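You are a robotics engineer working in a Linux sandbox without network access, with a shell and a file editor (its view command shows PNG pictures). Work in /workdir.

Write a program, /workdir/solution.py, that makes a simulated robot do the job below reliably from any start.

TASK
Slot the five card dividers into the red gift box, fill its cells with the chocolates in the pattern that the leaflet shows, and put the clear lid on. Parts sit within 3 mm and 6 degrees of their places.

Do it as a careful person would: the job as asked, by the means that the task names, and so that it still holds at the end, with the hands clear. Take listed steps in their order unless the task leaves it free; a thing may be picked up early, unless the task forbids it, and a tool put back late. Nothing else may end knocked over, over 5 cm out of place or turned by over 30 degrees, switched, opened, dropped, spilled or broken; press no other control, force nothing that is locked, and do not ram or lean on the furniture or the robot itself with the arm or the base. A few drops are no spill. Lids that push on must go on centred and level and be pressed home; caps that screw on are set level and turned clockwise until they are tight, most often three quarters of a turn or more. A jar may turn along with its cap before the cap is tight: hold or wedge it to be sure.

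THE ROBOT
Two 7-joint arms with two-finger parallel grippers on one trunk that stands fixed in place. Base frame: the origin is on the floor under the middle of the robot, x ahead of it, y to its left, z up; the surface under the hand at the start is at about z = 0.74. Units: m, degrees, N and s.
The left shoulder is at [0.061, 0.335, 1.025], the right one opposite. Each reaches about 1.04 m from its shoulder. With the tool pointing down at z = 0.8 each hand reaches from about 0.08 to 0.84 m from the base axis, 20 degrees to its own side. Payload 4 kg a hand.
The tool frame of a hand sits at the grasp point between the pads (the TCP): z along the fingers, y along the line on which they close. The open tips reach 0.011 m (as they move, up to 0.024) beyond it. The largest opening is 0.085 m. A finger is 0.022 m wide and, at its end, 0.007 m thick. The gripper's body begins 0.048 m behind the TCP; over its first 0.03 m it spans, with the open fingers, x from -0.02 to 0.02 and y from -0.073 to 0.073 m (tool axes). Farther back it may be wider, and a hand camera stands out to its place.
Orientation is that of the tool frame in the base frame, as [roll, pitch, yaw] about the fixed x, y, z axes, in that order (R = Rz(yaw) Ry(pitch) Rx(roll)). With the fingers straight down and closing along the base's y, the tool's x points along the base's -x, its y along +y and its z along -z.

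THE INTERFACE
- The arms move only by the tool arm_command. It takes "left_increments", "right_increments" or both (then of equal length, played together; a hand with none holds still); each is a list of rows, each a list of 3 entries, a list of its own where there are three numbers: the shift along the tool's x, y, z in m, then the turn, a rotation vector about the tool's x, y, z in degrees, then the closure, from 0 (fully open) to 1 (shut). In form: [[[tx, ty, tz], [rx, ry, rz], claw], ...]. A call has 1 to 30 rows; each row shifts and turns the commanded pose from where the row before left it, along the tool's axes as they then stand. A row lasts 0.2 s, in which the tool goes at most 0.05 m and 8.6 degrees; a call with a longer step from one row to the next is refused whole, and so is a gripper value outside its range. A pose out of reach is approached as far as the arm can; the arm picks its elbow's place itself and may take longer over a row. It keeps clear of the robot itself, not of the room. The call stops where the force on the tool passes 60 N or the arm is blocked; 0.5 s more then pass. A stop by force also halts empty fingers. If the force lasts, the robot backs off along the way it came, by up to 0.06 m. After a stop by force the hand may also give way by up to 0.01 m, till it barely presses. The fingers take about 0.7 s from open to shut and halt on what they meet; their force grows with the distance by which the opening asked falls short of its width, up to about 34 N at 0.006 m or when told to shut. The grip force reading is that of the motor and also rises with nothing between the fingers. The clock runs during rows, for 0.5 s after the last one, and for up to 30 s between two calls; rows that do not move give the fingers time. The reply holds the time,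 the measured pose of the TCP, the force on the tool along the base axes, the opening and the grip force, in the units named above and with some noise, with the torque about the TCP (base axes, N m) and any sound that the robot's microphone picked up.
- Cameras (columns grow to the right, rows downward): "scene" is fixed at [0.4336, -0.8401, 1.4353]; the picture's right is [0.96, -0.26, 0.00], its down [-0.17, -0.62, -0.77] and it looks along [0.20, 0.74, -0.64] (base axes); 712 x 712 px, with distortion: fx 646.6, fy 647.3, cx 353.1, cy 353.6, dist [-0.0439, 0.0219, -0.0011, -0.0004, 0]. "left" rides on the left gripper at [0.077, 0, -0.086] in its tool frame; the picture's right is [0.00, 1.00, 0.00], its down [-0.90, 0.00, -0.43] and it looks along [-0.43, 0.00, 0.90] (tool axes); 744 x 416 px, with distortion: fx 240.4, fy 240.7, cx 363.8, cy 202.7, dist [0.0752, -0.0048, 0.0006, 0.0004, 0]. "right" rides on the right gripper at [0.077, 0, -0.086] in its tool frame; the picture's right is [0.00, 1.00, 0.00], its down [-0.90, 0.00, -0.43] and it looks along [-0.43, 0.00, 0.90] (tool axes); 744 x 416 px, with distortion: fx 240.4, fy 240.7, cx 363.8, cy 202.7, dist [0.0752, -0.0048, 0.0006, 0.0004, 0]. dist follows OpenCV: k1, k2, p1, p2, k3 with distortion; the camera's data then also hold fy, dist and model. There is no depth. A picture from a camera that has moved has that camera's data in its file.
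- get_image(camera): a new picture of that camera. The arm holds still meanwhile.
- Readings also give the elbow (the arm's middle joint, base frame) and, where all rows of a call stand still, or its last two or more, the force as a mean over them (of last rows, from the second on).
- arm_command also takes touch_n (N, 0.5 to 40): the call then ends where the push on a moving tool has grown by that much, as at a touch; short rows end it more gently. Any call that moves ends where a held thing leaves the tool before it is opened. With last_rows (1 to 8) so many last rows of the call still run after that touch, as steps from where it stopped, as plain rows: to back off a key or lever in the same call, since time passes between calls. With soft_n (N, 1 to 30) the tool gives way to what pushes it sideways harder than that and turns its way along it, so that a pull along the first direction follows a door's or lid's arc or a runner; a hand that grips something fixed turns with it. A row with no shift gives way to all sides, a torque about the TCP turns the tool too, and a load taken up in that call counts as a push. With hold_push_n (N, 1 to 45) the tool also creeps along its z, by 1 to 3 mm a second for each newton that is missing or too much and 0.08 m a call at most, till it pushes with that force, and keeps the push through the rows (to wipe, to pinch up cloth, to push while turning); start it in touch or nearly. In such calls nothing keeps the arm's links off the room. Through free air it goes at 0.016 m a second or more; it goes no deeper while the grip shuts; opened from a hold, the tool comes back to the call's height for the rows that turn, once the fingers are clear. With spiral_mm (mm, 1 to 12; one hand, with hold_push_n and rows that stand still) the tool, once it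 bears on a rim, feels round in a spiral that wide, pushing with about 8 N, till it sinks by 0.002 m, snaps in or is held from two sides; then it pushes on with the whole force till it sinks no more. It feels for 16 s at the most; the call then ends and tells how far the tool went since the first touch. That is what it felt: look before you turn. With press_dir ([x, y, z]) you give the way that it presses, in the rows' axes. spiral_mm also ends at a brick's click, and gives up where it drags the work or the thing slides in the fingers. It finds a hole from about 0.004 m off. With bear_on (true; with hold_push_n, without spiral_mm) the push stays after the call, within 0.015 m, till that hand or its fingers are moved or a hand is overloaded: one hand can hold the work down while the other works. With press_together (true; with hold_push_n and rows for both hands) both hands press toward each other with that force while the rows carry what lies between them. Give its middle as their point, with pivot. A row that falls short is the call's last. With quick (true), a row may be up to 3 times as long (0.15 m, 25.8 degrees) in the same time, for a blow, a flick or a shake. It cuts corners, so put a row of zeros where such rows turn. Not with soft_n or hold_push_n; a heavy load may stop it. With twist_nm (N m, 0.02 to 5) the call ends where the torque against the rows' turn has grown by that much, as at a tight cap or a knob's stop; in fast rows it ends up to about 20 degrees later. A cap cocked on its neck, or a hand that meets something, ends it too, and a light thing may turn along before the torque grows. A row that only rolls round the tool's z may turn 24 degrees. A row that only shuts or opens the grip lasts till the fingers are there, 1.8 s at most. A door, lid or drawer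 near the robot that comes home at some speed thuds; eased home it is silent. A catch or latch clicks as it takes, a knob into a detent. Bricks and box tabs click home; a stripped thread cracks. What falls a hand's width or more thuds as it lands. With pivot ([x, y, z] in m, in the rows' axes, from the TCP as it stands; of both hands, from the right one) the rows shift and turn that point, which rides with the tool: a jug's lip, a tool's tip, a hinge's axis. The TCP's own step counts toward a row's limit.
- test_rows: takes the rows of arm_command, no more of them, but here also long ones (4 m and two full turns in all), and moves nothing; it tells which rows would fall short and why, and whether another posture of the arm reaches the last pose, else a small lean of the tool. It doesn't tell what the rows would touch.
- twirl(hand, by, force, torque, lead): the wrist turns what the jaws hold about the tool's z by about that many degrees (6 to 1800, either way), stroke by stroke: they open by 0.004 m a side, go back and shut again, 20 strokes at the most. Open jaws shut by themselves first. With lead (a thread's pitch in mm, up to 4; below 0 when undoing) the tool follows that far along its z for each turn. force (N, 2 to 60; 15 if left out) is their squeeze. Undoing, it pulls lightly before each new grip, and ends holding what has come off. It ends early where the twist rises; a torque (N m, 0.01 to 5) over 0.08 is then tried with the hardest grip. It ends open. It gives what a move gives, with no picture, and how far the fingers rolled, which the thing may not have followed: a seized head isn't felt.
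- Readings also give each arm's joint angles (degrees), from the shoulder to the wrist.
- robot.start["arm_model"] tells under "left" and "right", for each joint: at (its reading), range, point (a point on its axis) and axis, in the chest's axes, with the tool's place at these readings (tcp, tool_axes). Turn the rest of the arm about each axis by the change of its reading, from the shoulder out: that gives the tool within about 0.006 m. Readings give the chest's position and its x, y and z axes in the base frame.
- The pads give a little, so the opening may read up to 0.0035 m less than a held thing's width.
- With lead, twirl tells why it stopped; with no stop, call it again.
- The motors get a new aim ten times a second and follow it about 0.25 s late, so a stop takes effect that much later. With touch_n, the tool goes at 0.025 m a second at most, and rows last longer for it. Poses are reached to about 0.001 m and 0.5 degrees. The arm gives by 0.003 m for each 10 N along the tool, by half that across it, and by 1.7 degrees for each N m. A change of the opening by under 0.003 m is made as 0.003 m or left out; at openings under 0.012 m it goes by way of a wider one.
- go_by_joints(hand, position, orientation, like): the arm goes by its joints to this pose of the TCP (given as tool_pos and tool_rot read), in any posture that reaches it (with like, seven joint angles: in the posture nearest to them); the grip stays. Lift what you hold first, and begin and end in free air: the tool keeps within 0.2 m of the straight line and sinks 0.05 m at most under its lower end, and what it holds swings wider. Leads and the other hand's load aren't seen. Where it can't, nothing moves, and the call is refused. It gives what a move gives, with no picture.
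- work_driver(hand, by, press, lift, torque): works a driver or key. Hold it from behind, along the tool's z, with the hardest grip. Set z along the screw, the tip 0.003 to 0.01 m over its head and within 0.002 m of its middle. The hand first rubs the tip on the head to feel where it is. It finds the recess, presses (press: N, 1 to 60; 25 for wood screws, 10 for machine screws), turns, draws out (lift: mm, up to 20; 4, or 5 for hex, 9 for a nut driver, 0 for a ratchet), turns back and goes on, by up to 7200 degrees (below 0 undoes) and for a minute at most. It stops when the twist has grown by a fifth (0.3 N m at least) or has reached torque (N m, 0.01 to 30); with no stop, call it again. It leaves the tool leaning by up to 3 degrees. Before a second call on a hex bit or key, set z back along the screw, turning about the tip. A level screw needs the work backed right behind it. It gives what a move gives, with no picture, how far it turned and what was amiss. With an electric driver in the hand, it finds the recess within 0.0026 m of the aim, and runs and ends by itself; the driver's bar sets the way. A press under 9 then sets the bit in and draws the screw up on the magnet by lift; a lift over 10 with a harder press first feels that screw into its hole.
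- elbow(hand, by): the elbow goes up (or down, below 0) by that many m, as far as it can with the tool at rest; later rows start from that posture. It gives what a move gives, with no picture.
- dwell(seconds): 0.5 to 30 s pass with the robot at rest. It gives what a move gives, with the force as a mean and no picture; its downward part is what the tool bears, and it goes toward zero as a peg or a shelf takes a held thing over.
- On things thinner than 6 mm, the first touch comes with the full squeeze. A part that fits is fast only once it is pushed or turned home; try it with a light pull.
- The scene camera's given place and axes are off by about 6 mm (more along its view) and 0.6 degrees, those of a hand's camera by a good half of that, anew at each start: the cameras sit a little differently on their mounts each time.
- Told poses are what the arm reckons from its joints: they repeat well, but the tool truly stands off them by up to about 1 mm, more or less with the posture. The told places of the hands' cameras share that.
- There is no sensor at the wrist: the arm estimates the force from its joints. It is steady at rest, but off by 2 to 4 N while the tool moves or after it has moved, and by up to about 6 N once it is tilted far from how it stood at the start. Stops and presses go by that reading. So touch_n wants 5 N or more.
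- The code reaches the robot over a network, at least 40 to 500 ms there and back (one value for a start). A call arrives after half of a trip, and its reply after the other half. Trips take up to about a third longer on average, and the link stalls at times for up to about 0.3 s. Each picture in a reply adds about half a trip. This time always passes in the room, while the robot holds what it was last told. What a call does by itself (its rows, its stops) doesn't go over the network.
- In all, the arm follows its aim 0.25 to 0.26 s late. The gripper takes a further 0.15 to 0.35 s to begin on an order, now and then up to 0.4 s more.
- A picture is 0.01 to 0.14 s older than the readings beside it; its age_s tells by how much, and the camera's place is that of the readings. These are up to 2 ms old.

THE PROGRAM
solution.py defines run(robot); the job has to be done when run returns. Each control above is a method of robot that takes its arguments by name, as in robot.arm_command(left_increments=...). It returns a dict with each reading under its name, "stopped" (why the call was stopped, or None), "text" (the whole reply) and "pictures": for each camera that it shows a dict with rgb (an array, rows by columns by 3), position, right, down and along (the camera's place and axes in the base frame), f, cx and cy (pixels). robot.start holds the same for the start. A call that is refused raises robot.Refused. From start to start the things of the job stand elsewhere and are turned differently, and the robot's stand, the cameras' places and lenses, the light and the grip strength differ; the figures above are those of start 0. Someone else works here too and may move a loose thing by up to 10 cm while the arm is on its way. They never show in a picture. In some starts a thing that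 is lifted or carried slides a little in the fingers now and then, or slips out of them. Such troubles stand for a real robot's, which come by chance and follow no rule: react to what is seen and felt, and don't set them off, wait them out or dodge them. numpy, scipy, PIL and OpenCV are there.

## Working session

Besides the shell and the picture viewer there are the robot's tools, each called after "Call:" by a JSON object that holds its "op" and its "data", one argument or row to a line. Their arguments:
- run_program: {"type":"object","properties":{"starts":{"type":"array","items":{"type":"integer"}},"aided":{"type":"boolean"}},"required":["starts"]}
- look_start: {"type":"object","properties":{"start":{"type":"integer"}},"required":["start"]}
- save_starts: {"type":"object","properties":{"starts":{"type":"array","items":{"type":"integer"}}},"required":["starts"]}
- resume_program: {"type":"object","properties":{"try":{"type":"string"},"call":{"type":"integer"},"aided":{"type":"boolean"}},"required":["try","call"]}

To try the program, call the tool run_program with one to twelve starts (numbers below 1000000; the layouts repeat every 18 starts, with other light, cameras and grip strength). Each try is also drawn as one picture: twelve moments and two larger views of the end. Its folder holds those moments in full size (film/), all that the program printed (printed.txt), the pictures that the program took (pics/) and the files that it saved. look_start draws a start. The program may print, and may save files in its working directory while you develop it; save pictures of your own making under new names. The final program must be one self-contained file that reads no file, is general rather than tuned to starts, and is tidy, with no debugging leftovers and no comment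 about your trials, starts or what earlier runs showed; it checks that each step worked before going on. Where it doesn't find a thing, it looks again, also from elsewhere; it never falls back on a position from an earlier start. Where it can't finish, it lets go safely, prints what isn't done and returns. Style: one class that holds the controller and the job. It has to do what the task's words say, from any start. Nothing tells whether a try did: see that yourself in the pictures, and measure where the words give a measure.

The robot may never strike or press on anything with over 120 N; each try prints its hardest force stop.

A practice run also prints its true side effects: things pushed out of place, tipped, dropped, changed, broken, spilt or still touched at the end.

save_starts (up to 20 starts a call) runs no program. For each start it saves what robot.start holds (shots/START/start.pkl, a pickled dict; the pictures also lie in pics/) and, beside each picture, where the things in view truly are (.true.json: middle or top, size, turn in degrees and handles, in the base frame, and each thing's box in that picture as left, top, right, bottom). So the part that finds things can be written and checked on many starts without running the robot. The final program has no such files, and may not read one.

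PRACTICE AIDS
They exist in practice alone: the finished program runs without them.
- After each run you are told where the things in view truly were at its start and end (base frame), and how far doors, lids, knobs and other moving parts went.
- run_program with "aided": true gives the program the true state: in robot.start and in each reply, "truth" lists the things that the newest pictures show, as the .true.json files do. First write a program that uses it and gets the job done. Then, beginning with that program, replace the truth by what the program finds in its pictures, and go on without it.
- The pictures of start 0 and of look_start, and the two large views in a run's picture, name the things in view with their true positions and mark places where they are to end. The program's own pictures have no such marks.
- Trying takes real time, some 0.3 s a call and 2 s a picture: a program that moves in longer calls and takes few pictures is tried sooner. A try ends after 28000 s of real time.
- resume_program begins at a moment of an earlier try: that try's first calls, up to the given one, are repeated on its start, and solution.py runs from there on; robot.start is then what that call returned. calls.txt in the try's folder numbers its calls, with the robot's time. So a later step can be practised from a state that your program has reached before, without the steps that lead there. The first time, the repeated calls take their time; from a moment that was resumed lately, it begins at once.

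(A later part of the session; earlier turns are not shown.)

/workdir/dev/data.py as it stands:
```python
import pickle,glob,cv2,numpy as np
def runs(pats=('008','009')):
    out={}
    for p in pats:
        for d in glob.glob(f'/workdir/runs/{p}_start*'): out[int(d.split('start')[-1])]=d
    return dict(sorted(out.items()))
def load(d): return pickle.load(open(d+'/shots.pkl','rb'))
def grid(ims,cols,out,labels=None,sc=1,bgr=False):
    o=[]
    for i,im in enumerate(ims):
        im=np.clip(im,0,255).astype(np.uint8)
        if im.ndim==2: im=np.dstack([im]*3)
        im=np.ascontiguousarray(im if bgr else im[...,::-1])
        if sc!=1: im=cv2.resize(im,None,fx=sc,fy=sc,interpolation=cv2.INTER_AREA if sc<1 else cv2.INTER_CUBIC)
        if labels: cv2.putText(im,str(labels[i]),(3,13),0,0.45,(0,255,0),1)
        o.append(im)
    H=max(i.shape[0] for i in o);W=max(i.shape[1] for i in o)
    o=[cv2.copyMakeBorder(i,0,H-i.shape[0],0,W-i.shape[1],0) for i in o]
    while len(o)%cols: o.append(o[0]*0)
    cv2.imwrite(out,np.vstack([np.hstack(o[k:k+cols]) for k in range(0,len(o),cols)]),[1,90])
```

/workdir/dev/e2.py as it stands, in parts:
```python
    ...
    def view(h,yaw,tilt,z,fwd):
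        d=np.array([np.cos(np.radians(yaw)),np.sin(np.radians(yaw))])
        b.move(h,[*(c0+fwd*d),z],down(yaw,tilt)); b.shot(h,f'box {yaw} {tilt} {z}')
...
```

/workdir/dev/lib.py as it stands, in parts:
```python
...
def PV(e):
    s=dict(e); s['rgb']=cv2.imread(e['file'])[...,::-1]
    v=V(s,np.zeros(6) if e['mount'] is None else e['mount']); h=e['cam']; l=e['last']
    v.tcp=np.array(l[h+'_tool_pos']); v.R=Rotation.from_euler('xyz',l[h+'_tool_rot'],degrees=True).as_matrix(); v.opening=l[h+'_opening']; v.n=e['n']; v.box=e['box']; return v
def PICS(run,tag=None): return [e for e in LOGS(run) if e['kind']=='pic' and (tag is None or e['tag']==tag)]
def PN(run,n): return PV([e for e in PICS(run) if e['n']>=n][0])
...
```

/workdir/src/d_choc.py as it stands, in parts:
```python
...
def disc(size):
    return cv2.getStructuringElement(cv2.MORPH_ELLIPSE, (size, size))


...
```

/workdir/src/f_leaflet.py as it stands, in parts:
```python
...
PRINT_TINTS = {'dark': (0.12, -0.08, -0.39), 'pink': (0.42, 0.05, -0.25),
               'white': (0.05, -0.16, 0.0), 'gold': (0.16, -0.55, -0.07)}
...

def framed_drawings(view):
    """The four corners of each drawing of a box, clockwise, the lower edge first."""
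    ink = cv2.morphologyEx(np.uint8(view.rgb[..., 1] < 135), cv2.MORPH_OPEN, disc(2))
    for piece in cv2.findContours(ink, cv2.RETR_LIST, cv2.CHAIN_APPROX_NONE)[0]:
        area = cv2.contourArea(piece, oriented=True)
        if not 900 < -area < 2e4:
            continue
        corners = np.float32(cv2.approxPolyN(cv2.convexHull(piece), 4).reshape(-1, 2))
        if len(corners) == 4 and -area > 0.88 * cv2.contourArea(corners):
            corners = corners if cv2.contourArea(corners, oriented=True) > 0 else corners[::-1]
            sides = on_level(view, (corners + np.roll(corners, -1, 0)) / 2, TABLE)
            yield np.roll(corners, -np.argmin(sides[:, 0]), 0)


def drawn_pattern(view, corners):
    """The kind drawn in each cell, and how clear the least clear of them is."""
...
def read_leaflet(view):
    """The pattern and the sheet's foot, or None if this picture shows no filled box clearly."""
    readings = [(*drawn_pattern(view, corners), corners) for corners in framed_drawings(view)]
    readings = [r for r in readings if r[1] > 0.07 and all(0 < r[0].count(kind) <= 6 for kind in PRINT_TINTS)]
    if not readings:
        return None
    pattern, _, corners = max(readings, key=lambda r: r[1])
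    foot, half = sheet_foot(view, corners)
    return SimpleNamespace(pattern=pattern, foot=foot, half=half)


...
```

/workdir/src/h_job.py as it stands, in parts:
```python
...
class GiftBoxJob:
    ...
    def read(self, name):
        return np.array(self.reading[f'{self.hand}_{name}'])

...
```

View /workdir/v/a.jpg

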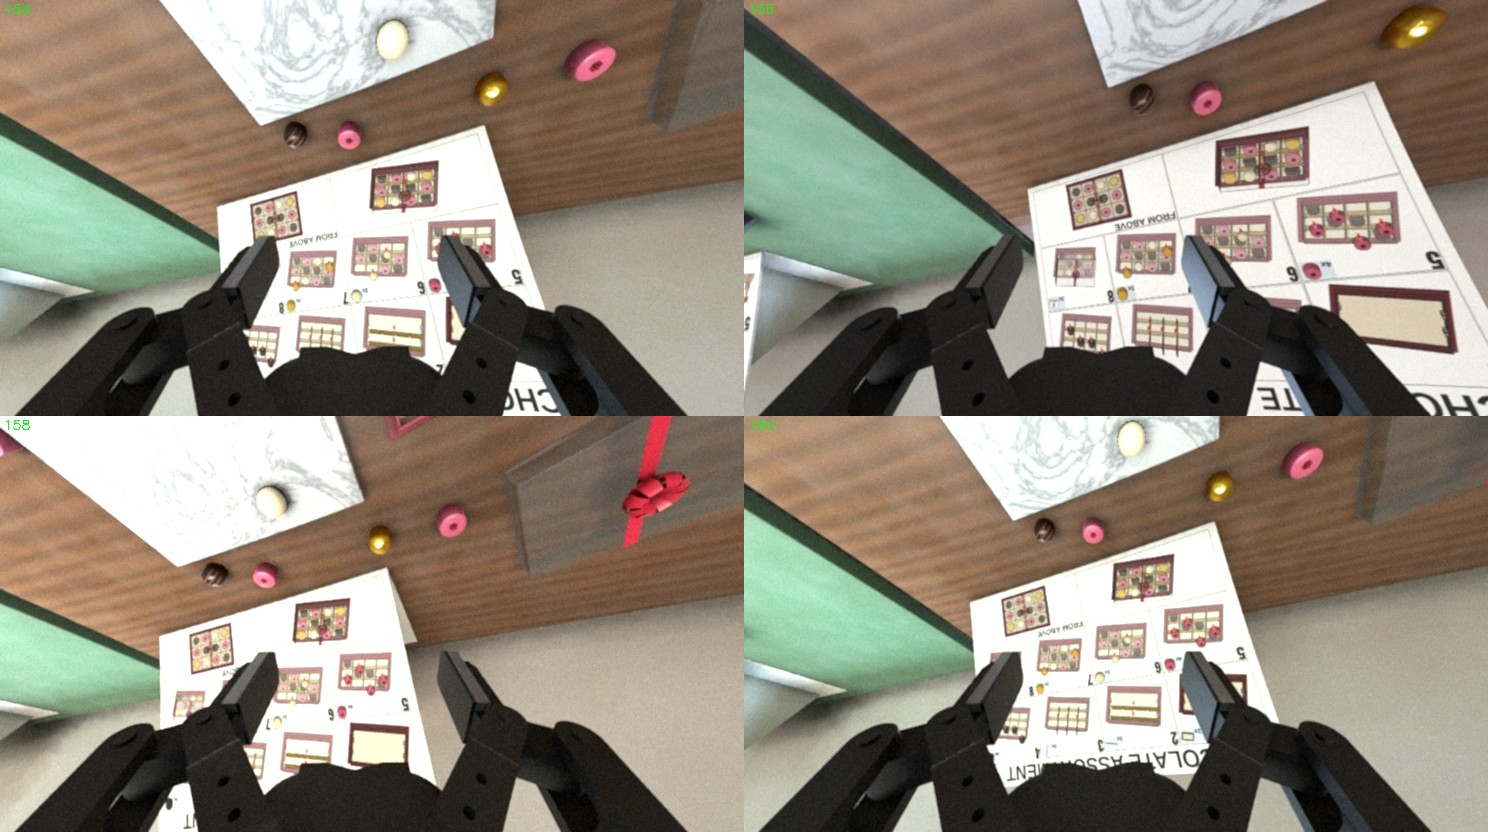

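```bash
cd /workdir; python - <<'E'
p='src/f_leaflet.py'
s=open(p).read()
s=s.replace("""def framed_drawings(view):
    \"\"\"The four corners of each drawing of a box, clockwise, the lower edge first.\"\"\"
    ink = cv2.morphologyEx(np.uint8(view.rgb[..., 1] < 135), cv2.MORPH_OPEN, disc(2))
""","""def framed_drawings(view, paper):
    \"\"\"The four corners of each frame that is darker than paper, clockwise, the lower edge first.\"\"\"
    ink = cv2.morphologyEx(np.uint8(view.rgb[..., 1] < paper), cv2.MORPH_OPEN, disc(2))
""")
s=s.replace("""    readings = [(*drawn_pattern(view, corners), corners) for corners in framed_drawings(view)]
""","""    readings = [(*drawn_pattern(view, corners), corners)
                for paper in range(110, 230, 25) for corners in framed_drawings(view, paper)]
""")
open(p,'w').write(s)
E
cd dev; cat > ev_leaf.py <<'E'
from lib import *
import os,collections
C=collections.Counter(); bad=[]
for run in sorted(glob.glob('/workdir/runs/0*')):
    if not os.path.exists(run+'/log.pkl'): continue
    try: P=[e for e in PICS(run) if e['cam']=='right' and e['tag'] in('read_pattern',) and 'file' in e]
    except Exception: continue
    for e in P:
        try: v=PV(e)
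        except Exception: continue
        per={}
        for t in range(110,230,25):
            R=[drawn_pattern(v,c) for c in framed_drawings(v,t)]
            R=[(''.join(k[0] for k in r[0]),r[1]) for r in R if r[1]>0.07 and all(0<r[0].count(k)<=6 for k in PRINT_TINTS)]
            per[t]=max(R,key=lambda r:r[1]) if R else None
            C[t,None if not R else per[t][0]=='dpwgpddpgwpd']+=1
            for r in R:
                if r[0]!='dpwgpddpgwpd': bad.append((run[14:],e['n'],t,r[0],round(float(r[1]),2)))
        ok=[r for r in per.values() if r]; b=max(ok,key=lambda r:r[1]) if ok else None
        C['all',None if not b else b[0]=='dpwgpddpgwpd']+=1
        if not b or b[0]!='dpwgpddpgwpd' or b[1]<0.15: print(run[14:],e['n'],b)
print(sorted(C.items(),key=str)); print(len(bad),bad[:20])
E
python ev_leaf.py
```

```text
[(('all', True), 115), ((110, None), 20), ((110, True), 95), ((135, None), 8), ((135, True), 107), ((160, None), 2), ((160, True), 113), ((185, None), 3), ((185, True), 112), ((210, None), 14), ((210, True), 101)]
31 [('023_start44', 134, 135, 'dpwwpddgwwpd', 0.13), ('023_start50', 135, 135, 'dpwwpddgwwpd', 0.12), ('026_start60', 151, 185, 'dpwgpddpwwpd', 0.09), ('026_start61', 151, 135, 'dpwwpddgwwpd', 0.11), ('026_start69', 126, 160, 'dpwwpddgwwpd', 0.11), ('033_start123', 266, 160, 'dpwwpddgwwpd', 0.09), ('033_start131', 153, 160, 'dpwwpddgwwpd', 0.08), ('034_start135', 154, 160, 'dpwwpddgwwpd', 0.1), ('034_start139', 153, 185, 'dpwgpddpwwpd', 0.09), ('036_start133', 144, 160, 'dpwwpddgwwpd', 0.09), ('036_start134', 160, 160, 'dpwwpddgwwpd', 0.08), ('037_start138', 155, 110, 'dpwgpddpdwpd', 0.07), ('037_start138', 155, 210, 'dpwgpddpdwpd', 0.08), ('037_start140', 185, 135, 'dpwwpddgwwpd', 0.11), ('037_start141', 145, 160, 'dpwwpddgwwpd', 0.11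), ('038_start142', 213, 160, 'dpwgpddpdwpd', 0.07), ('038_start142', 213, 185, 'dpwgpddpdwpd', 0.07), ('040_start144', 149, 135, 'dpwwpddgwwpd', 0.13), ('042_start144', 152, 135, 'dpwwpddgwwpd', 0.12), ('045_start2011', 152, 210, 'dpwgpddpwwpd', 0.08)]
```

```bash
cd /workdir; awk '$1>=600 && $1<=780' runs/046_start2027/notes.txt | grep -v " cell " | cut -c1-120; echo; awk '$1>=645' runs/046_start2031/notes.txt | grep -v " cell "| cut -c1-120
```

```text
603 lying lid [865.3, 130.3, 771.0, 127.0] True 1.0
605 lying lid [865.1, 130.3, 771.0, 127.0] True 1.0
611 bite lid 30.9 [0.9, 0.1, 0.8, 157.0, -21.0]
617 held lid [16.6, -43.0, 0.0, -0.2] True -85.6
620 held lid [-0.882, 1.361, 0.0, 0.325] True -82.9
625 seat lid 16.3 [1.0, -0.4, -1.1]
629 seat lid 14.3 [1.9, 0.1, -1.1]
633 seat lid 14.0 [1.1, 0.3, -1.1]
636 held lid [0.775, -0.455, 0.0, 1.136] True -80.8
640 seat lid 12.5 [2.5, 0.6, -0.1]
644 seat lid 10.9 [2.7, -0.1, -0.9]
648 seat lid 10.8 [0.8, -0.4, 0.1]
652 held lid [1.9, -0.9, 0.0, 1.0] True -81.6
657 seat lid 8.9 [1.1, -0.1, -0.3]
661 seat lid 8.8 [1.2, 0.4, 0.1]
665 seat lid 8.8 [0.8, 0.4, 1.6]
675 lying lid [844.8, 159.5, 771.0, 130.8] True -20.4
678 lying lid [833.8, 167.4, 732.4, 130.8] True 31.3
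686 lying lid [838.2, 167.0, 771.0, 130.8] True 1.1
688 lying lid [838.1, 166.6, 771.0, 130.9] True 1.1
696 bite lid 30.9 [0.8, 0.2, 0.8, 160.9, -15.0]
701 held lid [15.4, -40.5, 0.0, 0.0] True -84.1
704 held lid [1.2, -4.6, 0.0, 0.1] True -92.5
709 held lid [0.298, -0.263, 0.0, -0.178] True -92.8
713 seat lid 17.2 [1.1, 0.0, -0.6]
717 seat lid 13.6 [1.5, 0.7, -0.8]
721 seat lid 11.6 [1.0, 0.9, -0.8]
726 held lid [-1.6, 6.2, 0.0, 0.8] True -77.0
731 held lid [1.6, -4.6, 0.0, 0.1] True -86.1
733 held lid [-1.3, 4.6, 0.0, -0.1] True -77.1
736 held lid [1.3, -3.9, 0.0, 0.1] True -85.2
738 held lid [-1.8, 3.9, 0.0, -0.1] True -77.2
741 held lid [1.3, -2.5, 0.0, 0.2] True -82.3
743 held lid [0.101, 0.405, 0.0, -0.072] True -81.3
754 lying lid [812.5, 196.6, 771.0, 133.5] True -16.3
756 lying lid [803.4, 203.6, 741.4, 133.5] True 24.6
758 lying lid [808.5, 201.4, 773.3, 133.6] True 0.02
763 bite lid 30.9 [0.8, 0.2, 0.8, 148.6, -9.0]
770 held lid [-0.536, -0.608, 0.0, -0.07] True 0.088
772 seat lid 1.9 [1.8, -1.0, 0.4]
778 after lid [-0.035, -0.91, 0.0, -0.092] True 2.2
779 END t=1009 cpu=115

645 bite lid 30.7 [0.8, 0.3, 0.8, 142.9, -12.0]
651 held lid [3.5, 30.5, 0.0, 6.4] True -51.5
657 held lid [-1.0, -28.7, 0.0, -0.1] False -50.6
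660 held lid [0.675, -0.777, 0.0, -0.03] False -50.5
664 seat lid 17.4 [-1.8, 1.2, 0.4]
668 seat lid 17.4 [-2.2, -0.1, 1.5]
672 seat lid 17.1 [-0.8, 0.3, 2.4]
675 held lid [-0.514, 0.557, 0.0, -1.092] False -49.4
680 seat lid 17.0 [-1.4, 0.1, 1.1]
684 seat lid 16.8 [-1.1, 1.1, 0.5]
688 seat lid 16.6 [-0.8, 0.6, 1.3]
691 held lid [-0.126, -0.006, 0.0, -0.916] False -49.1
694 seat lid 17.0 [-1.6, 1.7, 1.0]
698 seat lid 16.6 [-0.2, 0.4, 2.8]
702 seat lid 16.8 [-0.8, 1.8, 2.1]
711 lying lid [814.7, 254.8, 771.0, 28.7] True 1.6
713 lying lid [813.9, 254.4, 771.0, 28.7] True 0.747
717 bite lid 30.7 [0.8, 0.3, 0.8, 193.7, -9.0]
723 held lid [-1.1, 0.4, 0.0, 5.3] True 1.6
725 held lid [0.17, -0.199, 0.0, 0.159] True 1.9
726 seat lid -0.589 [-0.2, 2.0, 2.2]
732 after lid [0.572, -0.814, 0.0, -0.063] True 3.0
733 END t=938 cpu=112
```

```bash
cd /workdir/dev; cat > t.py <<'E'
from lib import *
ims=[];lab=[]
for run,ns in (('046_start2027',(617,701,770)),('046_start2031',(651,657,723))):
    for n in ns:
        v=PN(run,n); ims.append(np.clip(v.rgb[40:340,150:580],0,255).astype(np.uint8)); lab.append('%s %d'%(run[-4:],v.n))
grid(ims,3,'/workdir/v/a.jpg',lab,1.2)
E
python t.py
```

```text
(no output)
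```

View /workdir/v/a.jpg

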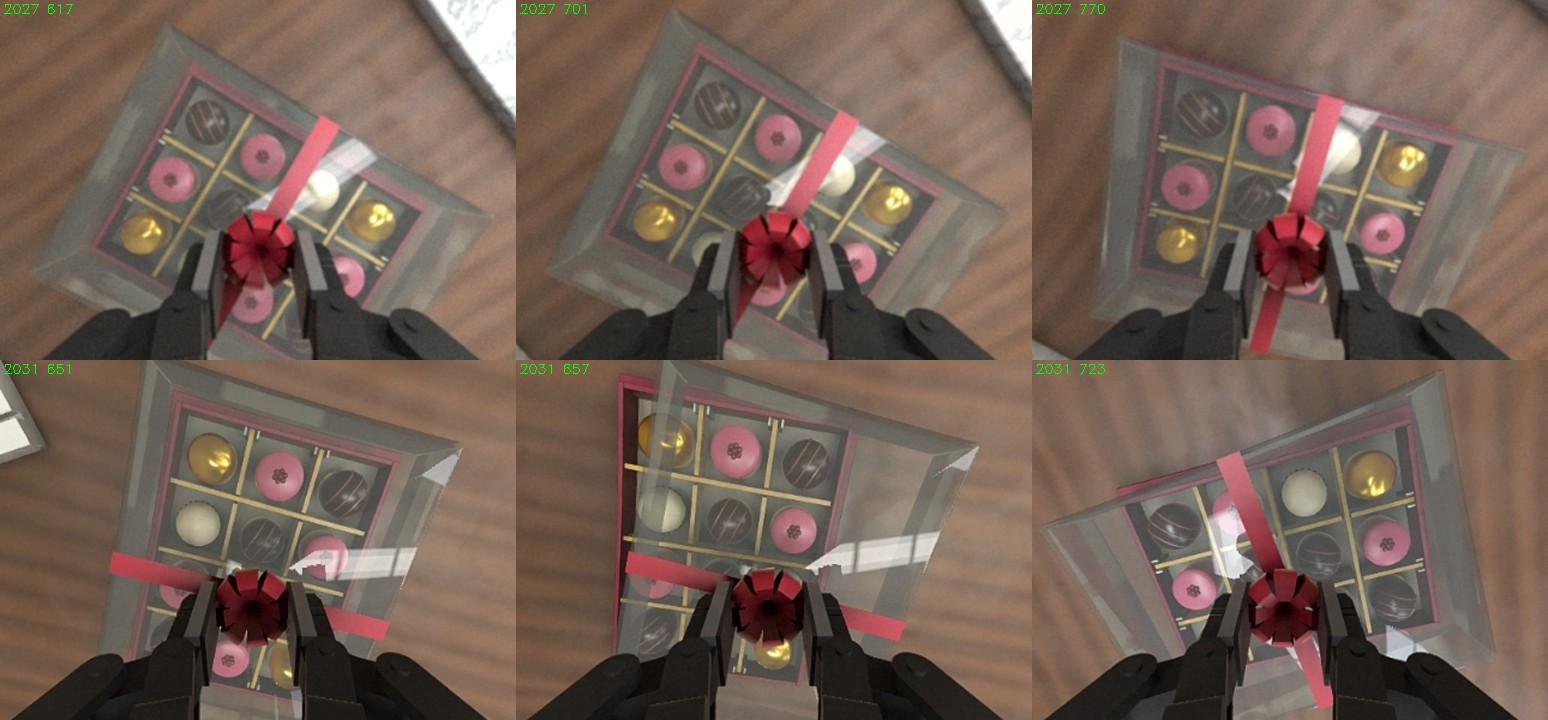

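```bash
cd /workdir && wc -l src/*.py && grep -n "def " src/h_job.py && cat src/f_leaflet.py
```

```text
   72 src/a_head.py
  141 src/b_view.py
  111 src/c_box.py
  230 src/d_choc.py
  128 src/e_bars.py
   66 src/f_leaflet.py
  101 src/g_plan.py
  840 src/h_job.py
 1689 total
19:    def __init__(self, robot):
36:    def command(self, rows, **options):
46:    def read(self, name):
49:    def axes(self):
52:    def pose(self):
59:    def move(self, goal, step=0.045):
68:    def shift(self, by, step=0.045, **options):
74:    def rise(self):
79:    def by_joints(self, place, orientation, like):
87:    def untwist(self):
91:    def travel(self, goal):
109:    def reach_over(self, pose, height):
120:    def lower(self, z, force=6, step=0.004):
128:    def jaws(self, opening):
134:    def holds(self, width):
138:    def park(self):
141:    def use(self, hand):
151:    def look(self, pose=None):
160:    def survey(self, offset=0.0):
166:    def overview(self):
169:    def search(self, spot, side, hint):
184:    def calibrate(self):
203:    def keep_box(self, box):
208:    def see_box(self, view):
224:    def approach(self, pose):
234:    def stance(self, point, hand=None):
244:    def view_of(self, point):
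251:    def read_pattern(self):
264:    def slot_pose(self, bar, slot):
268:    def bar_grip(self, bar, pose, slot, hands=tuple(SIDE)):
283:    def take_bar(self, bar, slot, hint):
285:        def spot(views):
308:    def grip_bar(self, bar, pose, slot, opening):
326:    def without_seated(self, views):
333:    def take_stray(self, bar, slot, offset):
350:    def take_by_faces(self, bar, slot, card):
368:    def pinch(self, bar, grip, width):
384:    def take_by_edges(self, bar, slot, card):
409:    def hand_over(self, bar, slot, card):
436:    def carry_pose(self, goal, hold):
443:    def line_up(self, bar, slot, hold, nudge):
464:    def slot_in(self, bar, slot, hold):
484:    def press_home(self, bar, slot):
495:    def put_back(self, bar, hold):
503:    def bar_in_place(self, bar, slot):
518:    def fit_bar(self, bar, slot):
548:    def lid(self):
553:    def hand_for(self, *points):
555:        def cost(hand):
561:    def off_cells(self, point):
564:    def examine(self, kind, point):
581:    def find_chocolate(self, kind, cell, hint):
582:        def spot(views):
596:    def over_cell(self, cell, tilt, held):
607:    def chocolate_grip(self, chocolate, cell):
631:    def lift(self, chocolate, opening):
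640:    def take_chocolate(self, chocolate, grip):
649:    def set_down(self, held, tilt, cell):
678:    def drop_in(self, index, held):
696:    def bring(self, index, hint):
711:    def crown_pose(self, point, across, opening):
724:    def centre(self, chocolate, cell, extra):
744:    def take_out(self, chocolate, cell, turn):
764:    def look_into(self, index):
775:    def fill_cell(self, index):
795:    def fill_box(self):
812:    def work(self):
824:    def let_go(self):
833:def run(robot):
# ---------------------------------------------------------------- the leaflet

PRINT_TINTS = {'dark': (0.12, -0.08, -0.39), 'pink': (0.42, 0.05, -0.25),
               'white': (0.05, -0.16, 0.0), 'gold': (0.16, -0.55, -0.07)}
SHEET_LEAN = 0.55    # how far the sheet falls back for its height


def framed_drawings(view, paper):
    """The four corners of each frame that is darker than paper, clockwise, the lower edge first."""
    ink = cv2.morphologyEx(np.uint8(view.rgb[..., 1] < paper), cv2.MORPH_OPEN, disc(2))
    for piece in cv2.findContours(ink, cv2.RETR_LIST, cv2.CHAIN_APPROX_NONE)[0]:
        area = cv2.contourArea(piece, oriented=True)
        if not 900 < -area < 2e4:
            continue
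        corners = np.float32(cv2.approxPolyN(cv2.convexHull(piece), 4).reshape(-1, 2))
        if len(corners) == 4 and -area > 0.88 * cv2.contourArea(corners):
            corners = corners if cv2.contourArea(corners, oriented=True) > 0 else corners[::-1]
            sides = on_level(view, (corners + np.roll(corners, -1, 0)) / 2, TABLE)
            yield np.roll(corners, -np.argmin(sides[:, 0]), 0)


def drawn_pattern(view, corners):
    """The kind drawn in each cell, and how clear the least clear of them is."""
    outline = np.float32([(-1, 1), (1, 1), (1, -1), (-1, -1)] * BOX_FLANGE)
    points = CELLS[:, None, :2] + lattice(0.006, 0.002, np.eye(2))
    pixels = cv2.perspectiveTransform(points, cv2.getPerspectiveTransform(outline, corners))
    r, g, b = np.median(sample(view.rgb, pixels), axis=1).T + 3
    tints = np.column_stack([np.log(r / g), np.log(b / g), np.log(g / np.sort(g)[-2]) / 2])
    misses = np.linalg.norm(tints[:, None] - list(PRINT_TINTS.values()), axis=-1)
    best, second = np.sort(misses)[:, :2].T
    return [list(PRINT_TINTS)[i] for i in misses.argmin(1)], np.min(second - best) * (best.max() < 0.22)


def sheet_foot(view, corners):
    """The line on which the sheet stands, as a pose whose y leads behind it, and its half length."""
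    flat = on_level(view, corners, TABLE)
    back = yaw_of(flat[2] + flat[3] - flat[0] - flat[1])
    along, behind = np.arange(-200, 201) * 0.002, np.arange(-50, 5) * 0.002
    grid = np.dstack([*np.meshgrid(along, behind), np.zeros((len(behind), len(along)))])
    found = []
    for yaw in back - 90 + np.arange(-50, 51):
        foot = np.append(flat[:2].mean(0), yaw)
        rgb = colours_at(view, in_box(foot, grid))[0]
        step = likeness(rgb[3:], 'pale') * likeness(rgb[:-3], 'wood')
        scores = step[:, abs(along) < 0.12].sum(1) * np.roll(step, 1, 0)[:, abs(along) < 0.12].sum(1)
        found.append((scores.max(), foot, behind[scores.argmax() + 1], step[scores.argmax()]))
    _, foot, edge, seen = max(found, key=lambda f: f[0])
    first, last = np.percentile(along[seen >= seen.max() / 2], (1, 99))
    return np.append(in_box(foot, [(first + last) / 2, edge, 0]), foot[3]), (last - first) / 2


def read_leaflet(view):
    """The pattern and the sheet's foot, or None if this picture shows no filled box clearly."""
    readings = [(*drawn_pattern(view, corners), corners)
                for paper in range(110, 230, 25) for corners in framed_drawings(view, paper)]
    readings = [r for r in readings if r[1] > 0.07 and all(0 < r[0].count(kind) <= 6 for kind in PRINT_TINTS)]
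    if not readings:
        return None
    pattern, _, corners = max(readings, key=lambda r: r[1])
    foot, half = sheet_foot(view, corners)
    return SimpleNamespace(pattern=pattern, foot=foot, half=half)


def behind_sheet(leaflet, point):
    along, behind, _ = (point - leaflet.foot[:3]) @ turned(leaflet.foot[3])
    return behind > 0.008 and abs(along) < leaflet.half + behind / 2
```

```bash
cd /workdir && cat src/e_bars.py
```

```text
# ---------------------------------------------------------------- dividers and the lid's ribbon

# A bar's top and seat are the heights of its top where it lies ready and where it belongs. The
# fingertips go to bite below its top, opened to the first of its jaws. The hand takes it down to
# stop above its seat: a divider falls the last bit, as a held one would wedge the others askew.
CARD = dict(colour='card', faintest=0.2, hue=(0, 1, -1), width=0.002, depth=0.016,
            top=0.024, seat=0.020, bite=0.007, stop=0.007, jaws=(0.014, 0.002), stand_off=0.06)
LONG = SimpleNamespace(name='long divider', length=0.158, notches=(-0.04, 0, 0.04), notches_up=True, **CARD)
SHORT = SimpleNamespace(name='short divider', length=0.118, notches=(-0.02, 0.02), notches_up=False, **CARD)
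RIBBON = SimpleNamespace(name='lid', length=0.131, colour='pink', faintest=0.4, hue=(1, -1, 0), width=0.0105, depth=0,
                         top=0.031, seat=0.035, bite=-0.002, stop=-0.003, jaws=(0.055, 0.032), stand_off=0.08)
SLOTS = [(LONG, (0, y, 0)) for y in (0.02, -0.02)] + [(SHORT, (x, 0, 90)) for x in (0, 0.04, -0.04)]
LID_SIZE = np.array([0.0655, 0.0855])


def rough_bars(views, bar):
    """The poses of the long, narrow patches of this bar's colour and length, the likeliest first."""
    found = []
    for view in views:
        plan = plan_of([view], bar.colour, TABLE + bar.top - bar.depth / 3)[0]
        patches = cv2.morphologyEx(np.uint8(plan > bar.faintest), cv2.MORPH_CLOSE, np.ones((4, 4)))
        _, labels, stats, _ = cv2.connectedComponentsWithStats(patches)
        for label in 1 + np.flatnonzero(stats[1:, cv2.CC_STAT_AREA] > 50):
            places = PLAN[labels == label]
            axes = np.linalg.svd(places - places.mean(0), full_matrices=False)[2]
            spread = places @ axes.T
            length, width = np.ptp(spread, axis=0)
            if abs(length - bar.length) < 0.018 and width < 0.02 + 3 * bar.width:
                middle = [(spread[:, 0].min() + spread[:, 0].max()) / 2, spread[:, 1].mean()] @ axes
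                pose = np.array([*middle, TABLE + bar.top, yaw_of(axes[0])])
                found.append((unit(pose[:3] - view.eye)[2] + 10 * abs(length - bar.length), *pose))
    return [np.array(pose) for _, *pose in sorted(found)]


def trace_bar(view, bar, pose, reach):
    """The pose and excess length of the bar whose top is level with this pose and within reach of it."""
    step = 0.0004
    along = np.arange(-bar.length / 2 - 0.03, bar.length / 2 + 0.03, step)
    for reach in (reach, 0.002, 0.002):
        across = lattice(reach + bar.width / 2 + 0.001, step, np.eye(1))[:, 0]
        grid = np.dstack([*np.meshgrid(along, across), np.zeros((len(across), len(along)))])
        rgb, clear = colours_at(view, in_box(pose, grid))
        strip = rgb @ PURPLE * (1 if bar is RIBBON else -1)
        strip = cv2.blur(strip - np.maximum(strip[:2].mean(0), strip[-2:].mean(0)), (3, 1))
        peak, in_sight = strip.max(0), clear.min(0) > 0.9
        used = (peak > max(12, np.percentile([0, *peak[in_sight]], 80) / 2.5)) & in_sight
        if used.sum() * step < 0.2 * bar.length:
            return None
        weights = np.maximum(strip - peak / 2, 0)[:, used]
        middles = across @ weights / weights.sum(0)
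        offset, slope = least_squares(lambda x: x[0] + x[1] * along[used] - middles, [np.median(middles), 0],
                                      loss='cauchy', f_scale=0.0005).x
        pose = np.append(in_box(pose, [0, offset, 0]), pose[3] + np.degrees(slope))

    core = abs(across) < bar.width / 2
    lit = strip[core].mean(0) > np.median(peak[used]) / 3
    lit = np.flatnonzero(cv2.morphologyEx(np.uint8(lit), cv2.MORPH_OPEN, np.ones(15)))
    if len(lit) == 0:
        return None
    rise = np.gradient(gaussian_filter1d(np.log(rgb[core].mean(0) + 20) @ bar.hue, 1.0))
    ends, free = np.zeros(2), np.zeros(2, bool)
    for side, (end, out) in enumerate(((lit[0], -1), (lit[-1], 1))):
        near = np.clip(end + out * np.arange(-16, 6), 0, len(along) - 1)
        fall = np.maximum(-out * rise[near], 0) + 1e-9
        fall = np.maximum(fall - 0.6 * fall.max(), 0) * (abs(near - near[fall.argmax()]) < 5)
        ends[side], free[side] = np.average(along[near], weights=fall), clear[len(across) // 2, near[-1]] > 0.9
    eye = (view.eye - pose[:3]) @ turned(pose[3])
    if not free.any():
        return None
    ends += 0.6 * np.clip(ends - eye[0], [0, -1], [1, 0]) * bar.depth / eye[2]    # an end that shows its face
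    weights = free / np.hypot(ends - eye[0], eye[2]) ** 3
    middle = np.average(ends + [bar.length / 2, -bar.length / 2], weights=weights)
    return SimpleNamespace(pose=np.append(in_box(pose, [middle, 0, 0]), pose[3]), whole=free.all(),
                           excess=np.ptp(ends) - bar.length)


def rough_strays(views, bar, near):
    """Yields the poses of the patches near a place that may be this divider, however it lies."""
    def stencil(along, across):
        beside, in_line = along < bar.length / 2 - 0.004, across < 0.006
        return (share(beside & in_line) - share(beside & (abs(across - 0.014) < 0.003)) / 2
                - share(in_line & (abs(along - bar.length / 2 - 0.012) < 0.004)) / 2)

    plan = plan_of(views, 'card', TABLE + 0.015)[0]
    plan *= ramp(np.linalg.norm(PLAN - near[:2], axis=-1), 0.5, 0.07)
    for _ in range(3):
        (x, y, yaw), score = best_match(plan, stencil)
        note('rough', np.array([x * 1e3, y * 1e3, yaw]), score)
        if score < 0.1:
            return
        pose = np.array([x, y, TABLE + 0.015, yaw])
        yield pose
        plan[beyond(pose, [bar.length / 2, 0.008], PLAN) < 0] = 0


def fit_stray(views, bar, pose):
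    """A divider near this pose, from several pictures: its middle, its line and the way to its top edge."""
    images = [(2 * likeness(view.rgb, 'card') - 1) * view.clear for view in views]
    stations, strands = np.linspace(-0.495, 0.495, 32) * bar.length, np.linspace(-0.85, 0.85, 7)

    def placed(x):
        return in_box(pose, x[:3].T), Rotation.from_euler('xyz', x[3:].T + [0, 0, pose[3]], degrees=True).as_matrix()

    def cover(x):
        """For each trial pose: the card less the background inside its outlines, and their whole area."""
        middles, axes = placed(x)
        lines, score, area = middles[:, None] + stations[:, None] * axes[:, None, :, 0], 0, 0
        for view, image in zip(views, images):
            aside = np.cross(axes[..., 0], middles - view.eye)
            half = abs(np.einsum('ni,nij->nj', unit(aside), axes)) @ [[0], [bar.width / 2], [bar.depth / 2]]
            points = lines[:, :, None] + strands[:, None] * (half * unit(aside))[:, None, None]
            areas = half * np.linalg.norm(aside, axis=1)[:, None] / np.linalg.norm(lines - view.eye, axis=2) ** 3
            score, area = score + np.sum(areas * sample(image, project(view, points)).mean(2), 1), area + areas.sum(1)
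        return score, area

    bounds = [(-0.03, 0.03), (-0.02, 0.02), (-0.016, 0.03), (-110, 110), (-20, 20), (-12, 12)]
    best = differential_evolution(lambda x: -cover(x)[0], bounds, strategy='rand1bin', maxiter=200, popsize=20,
                                  tol=1e-3, mutation=0.6, recombination=0.9, seed=0, polish=False,
                                  vectorized=True, updating='deferred').x
    middle, axes = placed(best)
    along, edge = axes[:, 0], axes[:, 2] * np.sign(axes[2, 2])
    stretches = middle + np.add.outer(bar.notches, np.arange(-14, 15) * 0.0004)[..., None] * along
    dips = [np.median([np.ptp(colours_at(view, stretches + 0.005 * side)[0] @ PURPLE, axis=1) for view in views])
            for side in (edge, -edge)]
    top = edge if (dips[0] > dips[1] + 10) == bar.notches_up else -edge
    middle -= UP * (0.0025 + 0.002 * edge[2])    # blur makes it look nearer than it is
    note('stray', bar.name, middle * 1e3, along, top, np.divide(*cover(best[:, None]))[0], np.array(dips))
    return SimpleNamespace(middle=middle, along=along, top=top) if np.divide(*cover(best[:, None])) > 0.25 else None
```

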